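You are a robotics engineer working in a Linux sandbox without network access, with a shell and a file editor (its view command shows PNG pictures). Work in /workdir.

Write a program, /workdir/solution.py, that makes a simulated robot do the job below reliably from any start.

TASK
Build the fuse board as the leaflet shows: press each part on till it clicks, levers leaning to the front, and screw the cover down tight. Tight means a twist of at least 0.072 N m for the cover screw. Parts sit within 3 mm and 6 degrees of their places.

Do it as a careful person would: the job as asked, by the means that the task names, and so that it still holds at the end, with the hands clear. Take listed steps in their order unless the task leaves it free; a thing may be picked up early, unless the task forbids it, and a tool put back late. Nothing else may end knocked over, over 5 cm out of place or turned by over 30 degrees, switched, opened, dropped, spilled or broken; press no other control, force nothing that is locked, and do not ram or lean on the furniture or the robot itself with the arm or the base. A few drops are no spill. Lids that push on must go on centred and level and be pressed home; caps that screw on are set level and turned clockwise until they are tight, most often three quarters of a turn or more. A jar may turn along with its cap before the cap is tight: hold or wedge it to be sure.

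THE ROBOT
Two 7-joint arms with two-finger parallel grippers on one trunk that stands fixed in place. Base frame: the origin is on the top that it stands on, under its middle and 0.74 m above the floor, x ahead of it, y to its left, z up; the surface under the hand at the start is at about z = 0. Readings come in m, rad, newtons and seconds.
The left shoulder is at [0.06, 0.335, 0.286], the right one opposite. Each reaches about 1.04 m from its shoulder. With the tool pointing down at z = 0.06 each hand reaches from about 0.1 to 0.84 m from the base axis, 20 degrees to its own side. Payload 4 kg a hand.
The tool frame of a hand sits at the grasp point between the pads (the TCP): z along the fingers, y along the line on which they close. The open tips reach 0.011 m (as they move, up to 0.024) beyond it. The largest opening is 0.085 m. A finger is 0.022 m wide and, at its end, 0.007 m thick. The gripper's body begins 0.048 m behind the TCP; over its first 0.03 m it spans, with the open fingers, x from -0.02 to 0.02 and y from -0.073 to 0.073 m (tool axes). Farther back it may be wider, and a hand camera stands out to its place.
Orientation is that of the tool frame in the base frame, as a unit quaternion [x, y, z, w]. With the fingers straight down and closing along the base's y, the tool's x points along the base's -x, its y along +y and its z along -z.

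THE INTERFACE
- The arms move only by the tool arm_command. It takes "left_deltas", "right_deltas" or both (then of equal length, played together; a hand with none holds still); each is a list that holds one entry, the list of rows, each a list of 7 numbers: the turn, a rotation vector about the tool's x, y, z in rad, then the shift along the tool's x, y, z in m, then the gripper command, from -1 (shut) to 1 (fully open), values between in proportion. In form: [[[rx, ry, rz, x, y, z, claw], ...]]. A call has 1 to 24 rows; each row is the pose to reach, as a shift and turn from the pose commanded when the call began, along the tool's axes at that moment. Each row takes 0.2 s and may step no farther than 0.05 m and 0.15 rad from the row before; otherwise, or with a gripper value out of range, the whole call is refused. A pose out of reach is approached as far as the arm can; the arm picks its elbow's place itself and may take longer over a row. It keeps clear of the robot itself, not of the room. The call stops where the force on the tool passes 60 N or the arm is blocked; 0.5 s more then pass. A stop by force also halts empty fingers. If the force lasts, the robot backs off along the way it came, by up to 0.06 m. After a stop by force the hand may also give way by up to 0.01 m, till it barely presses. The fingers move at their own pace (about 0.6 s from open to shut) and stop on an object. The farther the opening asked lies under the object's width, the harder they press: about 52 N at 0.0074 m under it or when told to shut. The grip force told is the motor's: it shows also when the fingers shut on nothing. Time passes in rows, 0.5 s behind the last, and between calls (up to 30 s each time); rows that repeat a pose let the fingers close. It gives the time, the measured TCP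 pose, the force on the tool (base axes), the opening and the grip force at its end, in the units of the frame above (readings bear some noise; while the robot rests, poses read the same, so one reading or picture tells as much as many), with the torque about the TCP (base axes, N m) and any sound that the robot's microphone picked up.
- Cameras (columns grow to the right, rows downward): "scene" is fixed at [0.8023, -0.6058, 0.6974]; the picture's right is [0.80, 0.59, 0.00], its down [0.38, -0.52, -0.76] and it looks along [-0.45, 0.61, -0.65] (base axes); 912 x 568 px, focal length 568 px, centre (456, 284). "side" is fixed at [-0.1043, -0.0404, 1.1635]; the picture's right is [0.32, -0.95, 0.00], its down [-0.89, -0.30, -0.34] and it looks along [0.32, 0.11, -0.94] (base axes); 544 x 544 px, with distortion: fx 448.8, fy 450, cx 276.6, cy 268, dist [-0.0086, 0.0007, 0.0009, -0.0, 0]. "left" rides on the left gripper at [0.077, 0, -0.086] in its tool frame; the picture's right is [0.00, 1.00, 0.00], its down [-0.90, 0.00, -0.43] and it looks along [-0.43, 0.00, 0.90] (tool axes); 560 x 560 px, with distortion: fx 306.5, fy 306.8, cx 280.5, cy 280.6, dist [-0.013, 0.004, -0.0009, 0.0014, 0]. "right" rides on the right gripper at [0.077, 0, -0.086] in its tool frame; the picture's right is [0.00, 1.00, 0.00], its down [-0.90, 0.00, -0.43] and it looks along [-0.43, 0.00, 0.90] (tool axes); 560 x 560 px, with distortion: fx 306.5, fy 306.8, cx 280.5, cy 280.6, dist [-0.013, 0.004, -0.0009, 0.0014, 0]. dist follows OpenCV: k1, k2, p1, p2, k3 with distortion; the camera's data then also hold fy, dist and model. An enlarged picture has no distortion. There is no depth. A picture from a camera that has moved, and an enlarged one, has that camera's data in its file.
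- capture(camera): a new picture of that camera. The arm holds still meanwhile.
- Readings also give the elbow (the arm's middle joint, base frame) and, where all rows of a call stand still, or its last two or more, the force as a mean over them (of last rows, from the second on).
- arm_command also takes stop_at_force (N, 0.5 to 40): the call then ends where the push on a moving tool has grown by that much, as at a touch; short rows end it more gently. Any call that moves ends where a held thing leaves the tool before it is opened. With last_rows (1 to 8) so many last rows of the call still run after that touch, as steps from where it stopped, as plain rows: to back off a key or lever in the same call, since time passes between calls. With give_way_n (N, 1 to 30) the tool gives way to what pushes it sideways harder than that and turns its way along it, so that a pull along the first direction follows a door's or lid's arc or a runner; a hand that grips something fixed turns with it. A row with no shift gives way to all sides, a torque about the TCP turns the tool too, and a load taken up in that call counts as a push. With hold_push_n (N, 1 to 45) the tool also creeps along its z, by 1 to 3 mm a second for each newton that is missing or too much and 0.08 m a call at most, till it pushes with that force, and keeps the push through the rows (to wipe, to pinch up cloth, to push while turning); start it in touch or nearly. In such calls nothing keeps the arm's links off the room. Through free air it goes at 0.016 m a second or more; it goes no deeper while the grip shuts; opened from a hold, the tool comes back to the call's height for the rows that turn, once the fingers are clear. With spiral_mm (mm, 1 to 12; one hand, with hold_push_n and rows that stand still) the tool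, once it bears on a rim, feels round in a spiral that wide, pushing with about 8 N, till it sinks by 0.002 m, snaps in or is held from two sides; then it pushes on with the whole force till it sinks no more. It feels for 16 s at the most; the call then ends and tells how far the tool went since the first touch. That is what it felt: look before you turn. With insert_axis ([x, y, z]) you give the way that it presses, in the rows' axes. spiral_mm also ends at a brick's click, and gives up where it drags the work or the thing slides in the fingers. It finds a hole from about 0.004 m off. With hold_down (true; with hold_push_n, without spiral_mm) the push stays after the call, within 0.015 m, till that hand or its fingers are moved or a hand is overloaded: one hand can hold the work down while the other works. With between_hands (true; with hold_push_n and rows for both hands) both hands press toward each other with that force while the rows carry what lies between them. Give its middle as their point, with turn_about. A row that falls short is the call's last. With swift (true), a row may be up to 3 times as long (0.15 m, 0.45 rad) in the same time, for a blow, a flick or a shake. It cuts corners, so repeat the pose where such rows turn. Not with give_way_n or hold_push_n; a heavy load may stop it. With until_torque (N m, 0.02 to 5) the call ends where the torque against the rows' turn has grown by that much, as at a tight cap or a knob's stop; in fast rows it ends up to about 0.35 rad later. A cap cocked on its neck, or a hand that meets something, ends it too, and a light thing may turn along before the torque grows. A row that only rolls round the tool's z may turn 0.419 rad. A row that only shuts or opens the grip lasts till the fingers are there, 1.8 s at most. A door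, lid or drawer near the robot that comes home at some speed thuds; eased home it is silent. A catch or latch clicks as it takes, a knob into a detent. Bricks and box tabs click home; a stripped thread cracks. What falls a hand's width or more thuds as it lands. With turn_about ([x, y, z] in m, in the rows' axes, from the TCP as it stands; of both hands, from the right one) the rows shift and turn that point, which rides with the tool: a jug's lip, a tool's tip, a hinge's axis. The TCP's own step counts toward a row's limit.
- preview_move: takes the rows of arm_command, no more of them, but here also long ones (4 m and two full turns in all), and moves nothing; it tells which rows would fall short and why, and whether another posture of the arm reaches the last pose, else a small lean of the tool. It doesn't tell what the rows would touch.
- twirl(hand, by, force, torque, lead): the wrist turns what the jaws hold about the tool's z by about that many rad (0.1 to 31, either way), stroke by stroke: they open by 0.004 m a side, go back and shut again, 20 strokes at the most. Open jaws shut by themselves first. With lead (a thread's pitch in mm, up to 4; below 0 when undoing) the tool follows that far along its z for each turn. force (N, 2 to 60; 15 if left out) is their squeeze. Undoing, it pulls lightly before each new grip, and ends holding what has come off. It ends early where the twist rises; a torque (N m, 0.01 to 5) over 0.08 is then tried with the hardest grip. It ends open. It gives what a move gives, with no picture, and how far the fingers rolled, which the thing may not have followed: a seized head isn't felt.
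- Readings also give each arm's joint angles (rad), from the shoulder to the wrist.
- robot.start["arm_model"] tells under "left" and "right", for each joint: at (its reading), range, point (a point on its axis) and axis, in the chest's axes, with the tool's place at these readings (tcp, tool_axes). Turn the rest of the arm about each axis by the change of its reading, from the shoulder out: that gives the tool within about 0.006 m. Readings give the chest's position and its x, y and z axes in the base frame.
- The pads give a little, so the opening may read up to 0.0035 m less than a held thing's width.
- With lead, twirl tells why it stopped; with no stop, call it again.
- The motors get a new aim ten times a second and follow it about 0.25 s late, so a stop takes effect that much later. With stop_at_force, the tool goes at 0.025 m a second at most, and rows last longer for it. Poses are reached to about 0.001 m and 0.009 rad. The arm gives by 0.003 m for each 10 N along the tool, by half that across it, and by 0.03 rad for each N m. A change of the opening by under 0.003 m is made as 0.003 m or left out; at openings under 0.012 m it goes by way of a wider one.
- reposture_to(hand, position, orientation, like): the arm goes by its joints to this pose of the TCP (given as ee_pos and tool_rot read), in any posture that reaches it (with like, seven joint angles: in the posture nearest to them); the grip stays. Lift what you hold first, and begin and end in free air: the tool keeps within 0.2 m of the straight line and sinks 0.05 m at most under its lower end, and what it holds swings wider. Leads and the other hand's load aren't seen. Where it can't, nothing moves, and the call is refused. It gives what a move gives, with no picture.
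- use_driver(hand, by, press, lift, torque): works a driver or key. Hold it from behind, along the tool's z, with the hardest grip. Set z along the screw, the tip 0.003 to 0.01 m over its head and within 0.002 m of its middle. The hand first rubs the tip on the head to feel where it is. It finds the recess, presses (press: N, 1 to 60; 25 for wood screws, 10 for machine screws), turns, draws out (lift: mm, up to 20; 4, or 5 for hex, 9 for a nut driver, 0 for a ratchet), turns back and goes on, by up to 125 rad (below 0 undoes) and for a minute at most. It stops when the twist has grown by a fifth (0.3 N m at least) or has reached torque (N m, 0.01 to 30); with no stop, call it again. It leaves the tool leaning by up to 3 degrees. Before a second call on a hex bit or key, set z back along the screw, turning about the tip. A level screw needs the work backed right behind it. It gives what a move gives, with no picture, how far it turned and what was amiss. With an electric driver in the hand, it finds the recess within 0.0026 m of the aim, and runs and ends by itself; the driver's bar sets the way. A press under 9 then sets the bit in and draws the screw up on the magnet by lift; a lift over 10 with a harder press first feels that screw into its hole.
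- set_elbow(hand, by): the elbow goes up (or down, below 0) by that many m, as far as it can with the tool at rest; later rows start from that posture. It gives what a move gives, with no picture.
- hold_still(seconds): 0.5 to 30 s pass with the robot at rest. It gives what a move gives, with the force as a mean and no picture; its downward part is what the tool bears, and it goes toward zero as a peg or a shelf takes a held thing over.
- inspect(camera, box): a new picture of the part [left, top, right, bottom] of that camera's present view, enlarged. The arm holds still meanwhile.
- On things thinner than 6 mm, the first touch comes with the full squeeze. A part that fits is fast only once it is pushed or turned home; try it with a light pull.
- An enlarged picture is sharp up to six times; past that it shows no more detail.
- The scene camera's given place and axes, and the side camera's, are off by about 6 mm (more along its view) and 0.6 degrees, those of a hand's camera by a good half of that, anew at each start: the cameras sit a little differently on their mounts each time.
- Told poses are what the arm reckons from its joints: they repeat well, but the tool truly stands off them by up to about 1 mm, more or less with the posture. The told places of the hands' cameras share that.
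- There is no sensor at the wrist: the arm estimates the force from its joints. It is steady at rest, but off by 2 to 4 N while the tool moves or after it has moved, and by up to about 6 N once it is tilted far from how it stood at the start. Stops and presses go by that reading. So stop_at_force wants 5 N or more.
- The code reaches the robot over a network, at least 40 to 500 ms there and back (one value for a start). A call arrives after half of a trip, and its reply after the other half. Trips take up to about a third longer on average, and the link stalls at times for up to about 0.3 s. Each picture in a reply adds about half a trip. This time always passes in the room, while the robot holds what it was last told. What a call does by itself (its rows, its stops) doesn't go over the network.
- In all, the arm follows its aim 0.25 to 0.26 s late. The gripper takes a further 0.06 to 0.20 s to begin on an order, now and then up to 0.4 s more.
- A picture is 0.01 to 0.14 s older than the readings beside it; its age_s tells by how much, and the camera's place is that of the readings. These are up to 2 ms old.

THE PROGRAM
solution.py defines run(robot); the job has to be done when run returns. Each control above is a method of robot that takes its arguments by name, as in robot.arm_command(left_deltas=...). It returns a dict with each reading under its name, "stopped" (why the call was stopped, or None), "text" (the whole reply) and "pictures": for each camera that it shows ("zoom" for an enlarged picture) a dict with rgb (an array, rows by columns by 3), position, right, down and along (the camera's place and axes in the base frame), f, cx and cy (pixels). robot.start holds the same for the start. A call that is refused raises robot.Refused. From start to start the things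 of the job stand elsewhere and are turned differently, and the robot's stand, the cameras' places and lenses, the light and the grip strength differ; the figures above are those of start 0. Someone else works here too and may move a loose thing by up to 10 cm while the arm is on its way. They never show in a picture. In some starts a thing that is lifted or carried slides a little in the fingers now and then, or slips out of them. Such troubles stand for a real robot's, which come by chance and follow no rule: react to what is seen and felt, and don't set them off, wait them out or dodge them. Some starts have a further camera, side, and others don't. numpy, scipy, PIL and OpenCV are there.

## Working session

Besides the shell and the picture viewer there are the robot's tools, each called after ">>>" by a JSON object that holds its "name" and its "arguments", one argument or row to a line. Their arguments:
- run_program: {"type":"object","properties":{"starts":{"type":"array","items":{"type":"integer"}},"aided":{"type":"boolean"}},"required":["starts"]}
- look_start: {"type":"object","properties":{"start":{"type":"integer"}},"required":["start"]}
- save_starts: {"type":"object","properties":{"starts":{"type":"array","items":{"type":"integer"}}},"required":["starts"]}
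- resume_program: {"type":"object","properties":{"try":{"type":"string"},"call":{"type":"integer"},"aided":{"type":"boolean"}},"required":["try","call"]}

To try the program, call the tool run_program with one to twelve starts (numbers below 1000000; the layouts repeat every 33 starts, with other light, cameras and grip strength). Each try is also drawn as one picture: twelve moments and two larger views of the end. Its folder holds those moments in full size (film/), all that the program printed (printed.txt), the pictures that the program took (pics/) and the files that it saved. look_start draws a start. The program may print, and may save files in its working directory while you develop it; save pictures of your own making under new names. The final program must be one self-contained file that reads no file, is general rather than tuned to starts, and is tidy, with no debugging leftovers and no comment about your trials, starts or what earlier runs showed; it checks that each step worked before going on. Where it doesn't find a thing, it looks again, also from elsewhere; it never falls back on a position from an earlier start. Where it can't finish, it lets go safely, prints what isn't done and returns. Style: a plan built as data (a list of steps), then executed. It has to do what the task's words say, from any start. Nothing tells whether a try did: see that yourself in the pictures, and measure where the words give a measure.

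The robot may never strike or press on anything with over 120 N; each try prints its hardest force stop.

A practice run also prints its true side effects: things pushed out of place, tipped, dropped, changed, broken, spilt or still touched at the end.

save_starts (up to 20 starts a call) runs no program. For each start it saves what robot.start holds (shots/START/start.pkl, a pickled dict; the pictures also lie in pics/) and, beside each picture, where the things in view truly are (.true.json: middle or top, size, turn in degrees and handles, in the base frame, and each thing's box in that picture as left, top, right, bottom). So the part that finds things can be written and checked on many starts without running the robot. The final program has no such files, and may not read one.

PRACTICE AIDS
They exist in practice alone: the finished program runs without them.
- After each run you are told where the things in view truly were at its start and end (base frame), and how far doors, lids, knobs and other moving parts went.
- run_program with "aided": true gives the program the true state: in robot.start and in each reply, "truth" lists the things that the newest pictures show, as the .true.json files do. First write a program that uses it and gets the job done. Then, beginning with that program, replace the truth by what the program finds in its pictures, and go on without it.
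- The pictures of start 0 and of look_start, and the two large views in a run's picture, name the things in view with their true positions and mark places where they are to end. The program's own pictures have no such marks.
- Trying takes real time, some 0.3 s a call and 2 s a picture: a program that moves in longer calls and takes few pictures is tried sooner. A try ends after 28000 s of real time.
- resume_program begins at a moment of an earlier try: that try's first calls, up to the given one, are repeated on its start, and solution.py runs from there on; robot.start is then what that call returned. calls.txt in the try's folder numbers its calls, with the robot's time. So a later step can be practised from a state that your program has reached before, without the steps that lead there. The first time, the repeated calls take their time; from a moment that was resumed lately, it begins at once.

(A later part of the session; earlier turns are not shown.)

View /workdir/tmp/o.png

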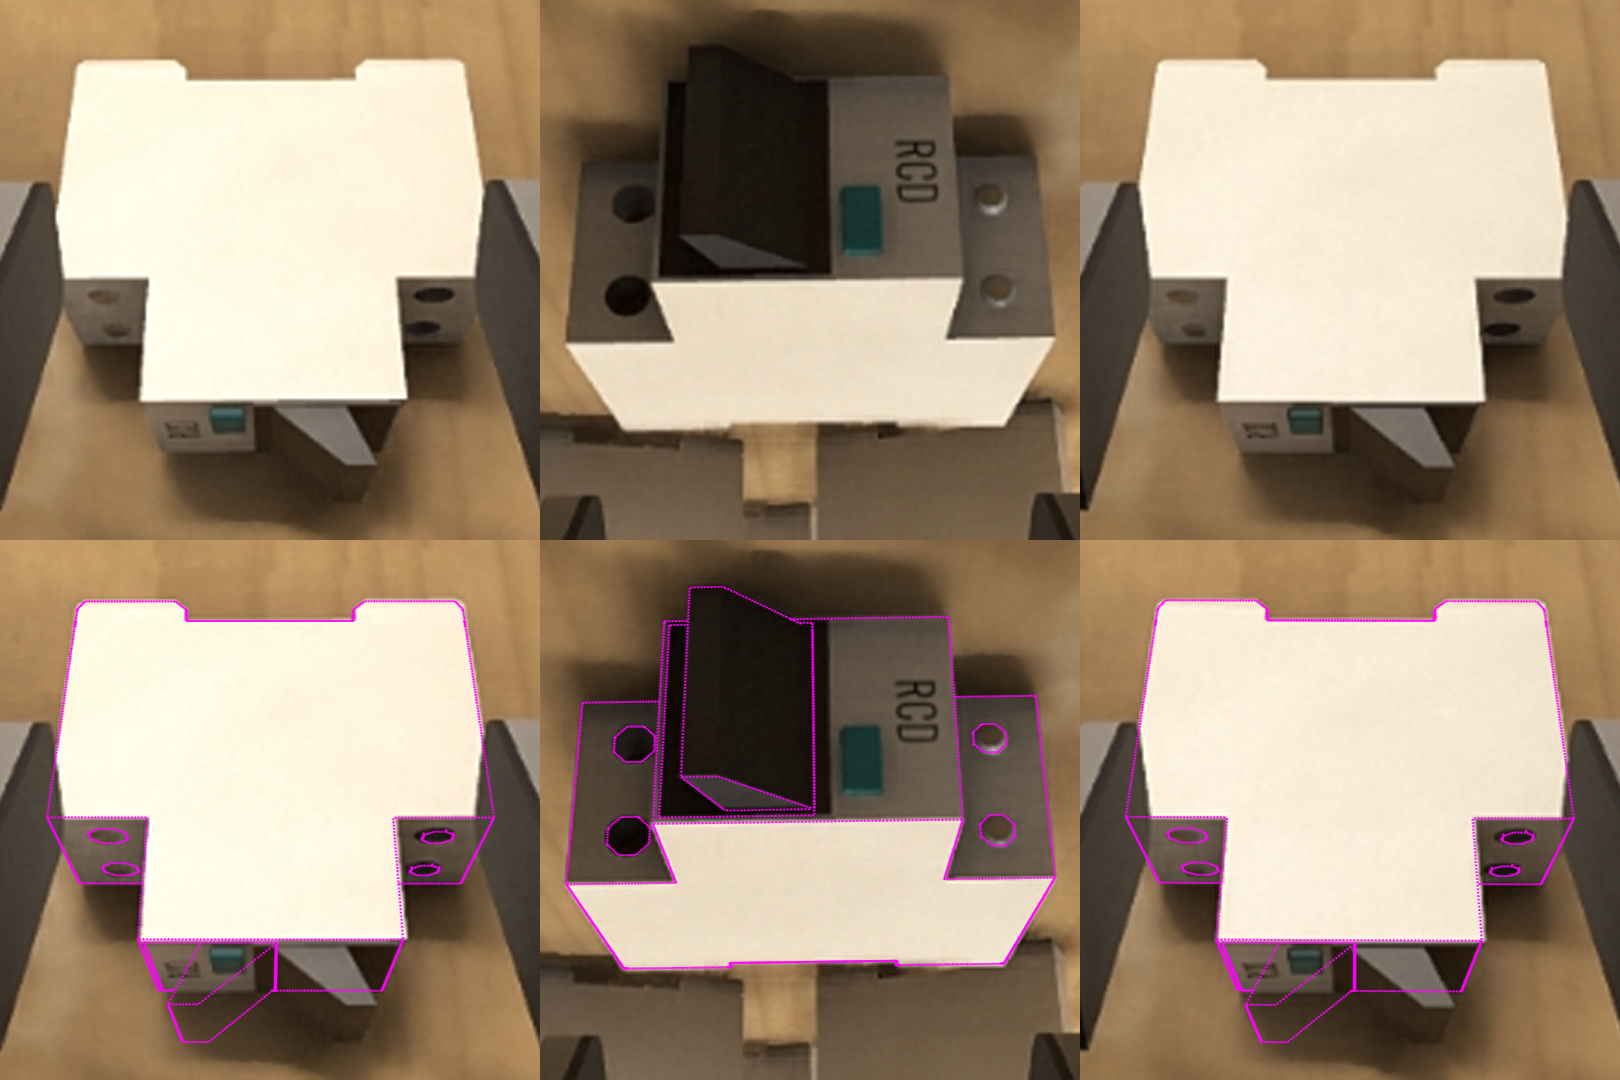

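```bash
cd /workdir && wc -l src/*.py && cat tmp/cfg.txt
```

```text
   216 src/a_geometry.py
   118 src/b_chain.py
   109 src/c_shapes.py
    43 src/c_shapes_robot.py
   155 src/d_vision.py
   194 src/d_vision_search.py
   125 src/e_things.py
   154 src/f_arm.py
   350 src/g_planner.py
    90 src/h_pilot.py
   263 src/i_scout.py
   224 src/j_hands.py
   297 src/k_fitter.py
    62 src/z_plan.py
  2400 total
dict()
```

```bash
cd /workdir && cat src/i_scout.py
```

```text
# ---------------------------------------------------------------- looking

BOARD_TOP = 465                     # mm: how high the board at the back of the bench may be
WIDE_VIEWS = [                      # arm, camera's place, what it looks at, heading in degrees
    (1, (0.35, -0.11, 0.572), (0.28, -0.1, 0), 15), (1, (0.47, -0.22, 0.59), (0.5, -0.22, 0), 10),
    (1, (0.37, -0.41, 0.572), (0.3, -0.38, 0), -15), (0, (0.36, 0.52, 0.572), (0.28, 0.53, 0), 25),
    (0, (0.46, 0.42, 0.59), (0.48, 0.42, 0), 10), (0, (0.35, 0.16, 0.572), (0.28, 0.15, 0), -20),
    (0, (0.55, 0.08, 0.6), (0.78, 0, 0), -20)]
FOUND = 0.33                        # the grade from which a sighting counts
TRUST = 0.08                        # by how much a new idea of a thing's pose has to beat the old one, or an odd way up a usual one
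RAW_SPREAD = np.array([8 * MM, 8 * MM, 8 * MM, 0.02, 0.02, 0.04])       # the errors of a view before calibration
VIEW_SPREAD = np.array([1.5 * MM, 1.5 * MM, MM, 0.004, 0.004, 0.006])   # and after it
GRIP_SPREAD = np.array([3 * MM, 0.8 * MM, 3 * MM, 0.012, 0.1, 0.012])
PLACE_SPREAD = np.array([2 * MM, 1.5 * MM, 2 * MM, 0.015, 0.03, 0.015])


class Scout:
    """Keeps the poses of the things up to date from the hands' pictures."""

    def __init__(self, planner, pilot):
        self.planner, self.pilot, self.box = planner, pilot, planner.box

    def look(self, arm, at=None, span=0.0):
        """A view from an arm's camera; enlarged to span around a point, if one is given."""
        robot = [body for each in self.planner.arms for body in each.bodies()] + [(shape, np.eye(4)) for shape in mast_shapes()]
        return View(arm.picture(at, span), arm.pose @ arm.camera, arm.mount, robot)

    def vacant(self, thing, at, *without):
        """Whether a thing at a pose would be clear of all else that is known."""
        others = [(shape if thing.small else shape.envelope, T) for shape, T in self.planner.bodies(thing, *without)]
        twins = (np.linalg.norm((apply(at, shape.middle) - apply(T, shape.middle))[:2]) for shape, T in others if shape.radius < SMALL)
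        return thing.shape.clearance(at[None], others, SNUG)[0] > -3.5 * MM and not (thing.small and any(far < 0.013 for far in twins))

    def note(self, thing, seen):
        thing.pose, thing.seen = seen.pose, seen
        for other in self.planner.things:
            if other.nest and other.nest[0] is thing:
                other.pose = seen.pose @ other.nest[1]
                other.sockets = (other.pose, *other.sockets[1:])

    def find(self, things, areas, views, fallen=True):
        """Searches areas (view, middle, span) for things and gives each its best sighting that is vacant. Tells those found."""
        sightings, bodies = [], self.planner.bodies(*things)
        for view, middle, span in areas:
            plans = cache(partial(Plan, view, middle=middle, span=span, bodies=bodies))
            for thing in things:
                for way_up, template in enumerate(thing.templates[:None if fallen else len(thing.rests)]):
                    known = [(thing.pose, TRUST)] if thing.pose is not None and thing.template_at(thing.pose) is template else []
                    for guess, trust in known + [(guess, 0) for guess in plans(template.cell).search(template, 8 if thing.small else 3)]:
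                        gaps = (gap(guess, seen.pose) for _, seen, other in sightings if other is thing)
                        if self.vacant(thing, guess, *things) and not any(far < 2 * template.cell and angle < 0.12 for far, angle in gaps):
                            familiar = thing.pose is not None and np.linalg.norm(apply(guess, thing.shape.middle) - thing.middle) < 0.012
                            seen = examine(template, guess, views, bodies, 2 * template.cell, familiar)
                            sightings.append((seen.grade + trust - TRUST * (way_up >= len(thing.rests)), seen, thing))
        missing = list(things)
        for _, seen, thing in sorted(sightings, key=lambda entry: -entry[0]):
            if thing in missing and seen.grade > FOUND and self.vacant(thing, seen.pose, *missing):
                self.note(thing, seen)
                missing.remove(thing)
        return [thing for thing in things if thing not in missing]

    def refine(self, thing, views):
        """Fits a thing that has been found more closely, and checks which way round it is."""
        bodies = self.planner.bodies(thing)
        seen = examine(thing.seen.template, thing.pose, views, bodies)
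        if template := thing.template_at(turned := thing.reversed(seen.pose)):
            strict = partial(examine, views=views, bodies=bodies, familiar=False)
            if strict(template, turned).grade > strict(seen.template, seen.pose).grade + TRUST:
                seen = examine(template, turned, views, bodies)
        if seen.grade > FOUND:
            self.note(thing, seen)
        return seen

    def sight(self, thing, view, spread, reaches, aside=(0,)):
        """A fixed thing as one view shows it, with all the errors of that view: the best of the fits that start so many mm aside."""
        starts, bodies = [nudge(thing.pose, step) for step in steps(x=aside, y=aside)], self.planner.bodies(thing)
        fits = (fit(thing.shape, start, [view], pose(start[:3, 3]), spread, reaches, bodies) for start in starts)
        return max(fits, key=lambda seen: seen.support)

    def calibrate(self, views):
        """Finds how the cameras truly sit on the hands, from (arm, view) of the box."""
        for reaches, aside in (((10, 6, 3, 2), (0, -8, 8)), ((3, 2, 1), (0, -3, 3)), ((2, 1), (0,))):
            fits = [(arm, view, self.sight(self.box, view, RAW_SPREAD, np.array(reaches) * MM, aside)) for arm, view in views
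                    if view.shows(apply(self.box.pose, self.box.shape.vertices)).mean() > 0.6]
            sightings = [(arm.side, view.told, inv(view.pose) @ seen.pose, seen.doubt) for arm, view, seen in fits if seen.support > 0.45]
            self.box.pose = calibrate(self.box.pose, sightings, {arm.side: arm.mount for arm in self.planner.arms})

    def fence(self, floor, *solids):
        """Keeps the hands above a floor, and away from the mast and from solids in the frame of the box."""
        self.planner.floor = floor
        self.planner.fixtures = [(shape, np.eye(4)) for shape in mast_shapes()] + [(Shape([solid]), self.box.pose) for solid in solids]

    def sweep(self):
        """Looks over the bench from high up, and finds the box. Gives (arm, view, what it looks at) for each picture."""
        arms, shots, boxes = self.planner.arms, [], []
        for arm in arms:
            arm.claw = FULL_OPENING
            arm.rise(max(BOARD_TOP * MM + 0.035 - arm.pose[2, 3], 0))
        self.fence(BOARD_TOP * MM - 0.01)
        for index, eye, target, heading in WIDE_VIEWS:
            if self.pilot.travel(arms[index], eye_pose(eye, target, heading * DEG)):
                shots.append((arms[index], view := self.look(arms[index]), np.array(target)))
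                if self.find([self.box], [(view, np.array(target), 0.32)], [view]):
                    boxes.append(self.box.seen)
        if not boxes:
            raise Snag("the box isn't found")
        self.note(self.box, max(boxes, key=lambda seen: seen.grade * seen.shown))
        return shots

    def circle(self):
        """Looks at the box closely with each hand, from several sides. Gives (arm, view) for each picture."""
        shots = []
        for arm, angle in itertools.product(self.planner.arms, (-85, 85, 0)):
            bearing = math.atan2(*(self.box.middle - arm.chain.shoulder)[1::-1])
            if self.pilot.overlook([arm], self.box.middle, 0.25, bearing + (angle + np.array([0, -15, 15])) * DEG):
                shots.append((arm, self.look(arm)))
        return shots

    def survey(self):
        """Calibrates the cameras on the box, finds all things, and fences off the board behind them and the wall at their side."""
        planner, shots = self.planner, self.sweep()
        self.fence(0.11, board := block("", both(1500), (420, 620), (0, BOARD_TOP)), block("", both(350), (190, 420), (0, 280)))
        self.calibrate(close := [shot[:2] for shot in shots] + self.circle())
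        behind = apply(self.box.pose, (0, 0.32, 0.1))
        if arm := self.pilot.overlook(planner.arms, behind, 0.52):
            shots.append((arm, self.look(arm), behind))
        self.fence(0.3, board)
        views, areas = [view for _, view, *_ in close + shots[-1:]], [(view, target, 0.32) for _, view, target in shots]
        wanted = [thing for thing in planner.things if thing is not self.box and not thing.nest]
        leaflet, *others = sorted(wanted, key=lambda thing: -thing.shape.radius)
        if not self.find([leaflet], [(view, behind, 0.18) for view, *_ in areas[-4:]], views):
            self.search(leaflet, behind)
        slid = (examine(leaflet.seen.template, nudge(leaflet.pose, step), views, planner.bodies(leaflet), 8 * MM)
                for step in steps(x=range(-72, 73, 12)))
        self.note(leaflet, max(slid, key=lambda seen: seen.grade))
        for group in (others[:1], others[1:]):
            self.find(group, areas, views, fallen=False)
        points = np.vstack([apply(thing.pose, (thing.bulk or thing.shape).vertices) for thing in planner.things if thing.pose is not None])
        points = apply(inv(self.box.pose), np.vstack([points, np.zeros(3), *(0.75 * arm.chain.shoulder for arm in planner.arms)]))
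        planner.bench = ConvexHull(apply(self.box.pose, grid(*zip(points.min(0), points.max(0))))[:, :2]).equations
        left = points[:, 0].min() / MM - 150
        self.fence(0.0, board, block("", (left - 300, left), both(1500), (0, 1500)))
        for thing in others:
            if thing.pose is None:
                self.search(thing)
            else:
                self.refine(thing, views)

    def confirm(self, arm, thing, view):
        """Whether a thing that has just been found holds good together with a second picture, from aslant. A small one is enlarged."""
        middle, radius, bodies = thing.middle, thing.shape.radius, self.planner.bodies(thing)
        zoom, avoided = ((middle, 0.04), 4 * unit(middle - view.pose[:3, 3])) if thing.small else ((), thing.pose[:3, 1])
        sights = [(sight, abs(sight @ avoided) + 3 * (not in_sight(middle - 0.2 * sight, middle[None], bodies)[0]))
                  for sight in sight_lines(35, 8)]
        views = [self.look(arm, *zoom) if zoom else view]
        if self.pilot.aim([arm], middle, 0.2 + 1.2 * radius, sights):
            views.append(self.look(arm, *zoom))
        thing.pose = None
        return bool(self.find([thing], [(each, middle, radius + 0.012) for each in views], views)) and thing.seen.grade > 1.3 * FOUND

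    def spy(self, thing, place):
        """Whether a lost thing is found around a place. The hands keep high enough to pass over it."""
        planner, floor = self.planner, self.planner.floor
        planner.floor, found = max(floor, 0.09), False
        with suppress(Snag):
            if arm := self.pilot.overlook([arm for arm in planner.arms if not arm.load], place, 0.28 + 1.2 * thing.shape.radius):
                self.review(view := self.look(arm), thing)
                found = self.find([thing], [(view, place, 0.22)], [view]) and self.confirm(arm, thing, view)
        planner.floor, thing.pose = floor, thing.pose if found else None
        return found

    def search(self, thing, start=None):
        """Looks for a thing: in its sockets, then near to start or to where it was last, then from many places."""
        if start is None:
            known = [each.middle for each in self.planner.things if each.pose is not None]
            start = np.median(known, axis=0) if thing.pose is None else thing.middle
        thing.pose = thing.nest = None
        if any(self.stands(thing, at) for at in thing.sockets) or self.spy(thing, start * (1, 1, 0) + 0.02 * Z):
            return
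        places, bench = grid(*(np.arange(low, high, 0.2) for low, high in BENCH.T), [0.02]), self.planner.bench
        if bench is not None:
            places = places[(places[:, :2] @ bench[:, :2].T + bench[:, 2]).max(1) < 0.12]
        places = places[np.argsort(np.linalg.norm(places - start, axis=1))]
        if not any(self.spy(thing, place) for place in [*places, *places[:16] + (0.07, 0.07, 0)]):
            raise Stuck(f"the {thing.name} can't be found")

    def stands(self, thing, at, arm=None):
        """Whether a small thing is seen to stand in a hole: by an arm from where that is, or else from other sides."""
        idle, middle = [each for each in self.planner.arms if not each.load], apply(at, thing.shape.middle)
        others = (self.pilot.aim(idle, middle, 0.22, [(sight, 0.0) for sight in side]) for side in np.split(sight_lines(35, 12), 3))
        aslant = (each for each in itertools.chain([arm], others) if each and unit(apply(each.pose, CAMERA) - middle)[2] < 0.94)
        thing.pose, thing.seen = at, None
        for error, support in (self.centre(each, thing.shape, at) for each in aslant):
            if support > 0.53 and np.linalg.norm(error[:3, 3]) < 3 * MM:
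                return True
        thing.pose = None
        return False

    def review(self, view, *without):
        """Checks the loose things that a view shows, and follows those that have been moved."""
        for thing in self.planner.things:
            followed = thing.loose and thing.seen and thing.pose is not None and not thing.small and thing not in without
            if followed and view.shows(thing.middle[None])[0]:
                here = examine(thing.seen.template, thing.pose, [view], self.planner.bodies(thing))
                if here.shown > 0.7 and here.grade < 0.7 * FOUND:
                    before = thing.seen
                    if self.find([thing], [(view, thing.middle, 0.13)], [view]) and thing.seen.grade < 1.5 * FOUND:
                        self.note(thing, before)

    def respot(self, arm, thing):
        """Looks anew at a thing on the bench, or at one that stands on another. Tells whether it is in the picture."""
        view = self.look(arm)
        self.review(view, thing)
        if thing.seen and not thing.small:
            return bool(self.find([thing], [(view, thing.middle, 0.12)], [view])) and self.refine(thing, [view]).shown > 0.4
        if thing.nest:
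            self.refine(thing.nest[0], [view])
        if thing.small:
            view = self.look(arm, thing.middle, 0.04)
        seen = self.sight(thing, view, VIEW_SPREAD * (1, 1, 0, 0, 0, 0), (2 * MM, MM, MM / 2))
        thing.pose = seen.pose
        return seen.support > 0.35

    def centre(self, arm, shape, at):
        """Finds a small round thing at a known height. Gives its shift from a pose, and how well the view bears that out."""
        view = self.look(arm, apply(at, shape.middle), 0.03)
        seen = best_fit(shape, at, [view], pose(at[:3, 3]), np.array([1.5, 1.5, 0, 0, 0, 0]) * MM, steps(x=(-2, 0, 2), y=(-2, 0, 2)), ())
        return seen.pose @ inv(at), seen.support

    def sense_load(self, arm, view):
        """Finds how a held thing sits between the pads. Tells how well the view bears that out."""
        thing = arm.load
        settle = partial(best_fit, thing.shape, thing.pose, [view], arm.pads, GRIP_SPREAD, bodies=self.planner.bodies(thing))
        seen = settle(steps())
        for enough, slides, pitches in ((0.76, (-5, 0, 5), (0,)), (0.58, range(-14, 15, 7), range(-24, 25, 12))):
            if seen.support < enough and (slid := settle(steps(x=slides, z=slides, pitch=pitches))).support > seen.support + 0.12:
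                seen = slid
        kept, turned = (fit(thing.shape, at, [view], arm.pads, GRIP_SPREAD / 3, (1.5 * MM, MM), self.planner.bodies(thing))
                        for at in (seen.pose, thing.reversed(seen.pose)))
        if max(seen.support, kept.support) + 0.06 < turned.support > 0.66:
            seen = turned
        arm.hold(thing, replace(arm.grip, pose=inv(seen.pose) @ arm.pose))
        return seen.support

    def anchor(self, view, thing):
        """Shifts a view so that a fixed thing shows where it is known to be. Gives the shift; None if too little of it shows."""
        seen = self.sight(thing, view, VIEW_SPREAD, (4 * MM, 2 * MM, MM, MM / 2))
        if seen.support < 0.4 or np.linalg.det(seen.doubt) > np.prod(VIEW_SPREAD ** 2) / 500:
            return None
        view.told = (error := thing.pose @ inv(seen.pose)) @ view.told
        return error

    def gauge(self, holder, views, anchor):
        """Fits a held thing as views show it against a fixed one. The first view is the holder's."""
        thing, errors = holder.load, [self.anchor(view, anchor) for view in views]
        own = np.eye(4) if errors[0] is None else errors[0]
        seen = best_fit(thing.shape, own @ thing.pose, [view for view, error in zip(views, errors) if error is not None], own @ holder.pads,
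                        PLACE_SPREAD, [*steps(x=(0, -3, 3)), *steps(z=(-3, 3))], self.planner.bodies(thing))
        if own is errors[0]:
            holder.hold(thing, replace(holder.grip, pose=inv(seen.pose) @ own @ holder.pose))
        return seen
```

```bash
cd /workdir && cat tmp/d46.py; cat tmp/d39.py | head -40; cat tools/replay.py
```

```text
import sys,re; sys.path.insert(0,'/workdir/tools'); sys.path.insert(0,'/workdir/tmp')
from replay import *
from d39 import view_at
ims=[]; run='059_start414'
for c in (256,262,268):
    f,arm,v,T=at(run,view_at(run,c)); t=f.things['earth leakage trip']; B=f.planner.bodies(t)
    before=t.pose.copy(); print(c,'before',t.pose[:3,:3].round(2).tolist(),t.templates.index(t.seen.template),round(t.seen.grade,2))
    for name,P in (('known',t.pose),('rev',t.reversed(t.pose))):
        tp=t.template_at(P)
        for fam in (True,False):
            e=examine(tp,P,[v],B,familiar=fam); print('  ',name,fam,t.templates.index(tp),'%.2f'%e.grade,'sup %.2f'%fit(t.shape,e.pose,[v],e.pose,np.zeros(6)+1e-5,(1.5*MM,),B).support,{k:(round(float(x.mean()),2),len(x)) for k,x in tp.tone(e.pose,v,B,fam).items()})
    f.scout.find([t],[(v,t.middle,0.12)],[v]); print('  find',t.templates.index(t.seen.template),round(t.seen.grade,2),gap(before,t.pose))
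    f.scout.refine(t,[v]); print('  refine',t.templates.index(t.seen.template),round(t.seen.grade,2),gap(before,t.pose))
    ims.append(np.vstack([draw(v,[],3,(t.middle,270)),draw(v,[(t.shape,t.pose)],3,(t.middle,270))]))
cv2.imwrite('tmp/o.png',np.hstack(ims))
import sys,re; sys.path.insert(0,'/workdir/tools')
from replay import *
def view_at(run,call):
    L=open(f'runs/{run}/trace.txt').read().split('\n')
    return next(int(l.split()[-1]) for l in L if l.startswith(f'[{call} ') and ' look ' in l)
if __name__=='__main__':
  ims=[]
  for run,calls,p in (('054_start1',(106,107,109,110,117,118,125,126,128),(.243,.262,.010)),('054_start2',(110,123,129,134,135,138,139,269,270),(.227,.228,.0186)),('054_start7',(105,106),(.332,.22,.08)),('054_start1',(143,),(.316,.208,.08)),('054_start1',(270,),(.316,-.038,.08)),('054_start4',(170,),(.315,.307,.08)),('054_start4',(222,),(.315,.061,.08))):
    for c in calls:
        f,arm,v,T=at(run,view_at(run,c)); z=v.focal[0]>400
        im=draw(v,[],1 if z else 5,(p,140)); cv2.putText(im,f'{run[4:]} {c}',(5,20),0,0.6,(0,0,255),2); ims.append(im)
  while len(ims)%6: ims.append(ims[0]*0)
  cv2.imwrite('tmp/o.png',np.vstack([np.hstack(ims[i:i+6]) for i in range(0,len(ims),6)]))
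  s=f.things['first screw']; R=s.rests[0]
  for g in s.grips[-42:]:
    t=R@g.pose; print(g.width,g.ready,round(math.degrees(math.acos(-t[2,2]))),round(math.degrees(math.acos(-g.pose[2,2]))),*(round(gripper_shape(w).lowest(t)*1000,1) for w in (g.width,g.ready)),end=' | ')
from dev import *
TN={'green bar':'green terminal bar','blue bar':'blue terminal bar','isolator':'main isolator','blank':'blank module','cover':'fuse board cover','screwdriver':'green screwdriver'}
_F={}
def restore(f,S):
    for t in f.planner.things:
        t.pose,t.loose,s,*m=S['things'].get(t.name) or S['things'].get({'first screw':'left screw','second screw':'right screw'}.get(t.name),(None,t.loose,None))
        if m: t.nest=(f.things['screw holder'],shift(-.022 if 'first' in t.name else .022,0,.006)) if m[0] else None
        t.seen=s and Sighting(s[0],t.pose,t.templates[s[1]],s[2])
    for a,(m,load,grip,claw,P,q,op) in zip(f.arms,S['arms']):
        a.mount[:]=m;a.claw=claw;a.load=load and f.things[{'left screw':'first screw','right screw':'second screw'}.get(load,load)];a.grip=grip and Grip(**grip);a.pose=P;a.q=q;a.opening=op
    f.planner.bench=S['bench'];f.planner.fixtures[2:]=[(Shape([('',v)]),T) for v,T in S['fix']]
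def fitter(run):
    if run not in _F:
        st=pickle.load(open(f'/workdir/runs/{run}/start.pkl','rb'))
        _F[run]=Fitter(type('R',(),dict(start=st)),make_things())
    return _F[run]
def state(run,k):
    f=fitter(run);restore(f,pickle.load(open(f'/workdir/runs/{run}/state{k}.pkl','rb')));return f
def at(run,n):
    f=fitter(run);D=pickle.load(open(f'/workdir/runs/{run}/views/{n:03d}.pkl','rb'));restore(f,D['state'])
    arm=f.arms[D['side']=='right'];pic=dict(D['pic'],rgb=cv2.imdecode(D['pic']['rgb'],1))
    robot=[b for a in f.arms for b in a.bodies()]+[(s,np.eye(4)) for s in mast_shapes()]
    return f,arm,View(pic,arm.pose@arm.camera,arm.mount,robot),D['truth']
def nviews(run): return len(glob.glob(f'/workdir/runs/{run}/views/*.pkl'))
def tru(T,name): 
    t=T.get(TN.get(name,name));return t and np.array(t['centre'])
def runs(p): return sorted((d.split('/')[-1] for d in glob.glob(f'/workdir/runs/{p}*')),key=lambda d:(d.split('_')[0],int(d.split('start')[1])))
```

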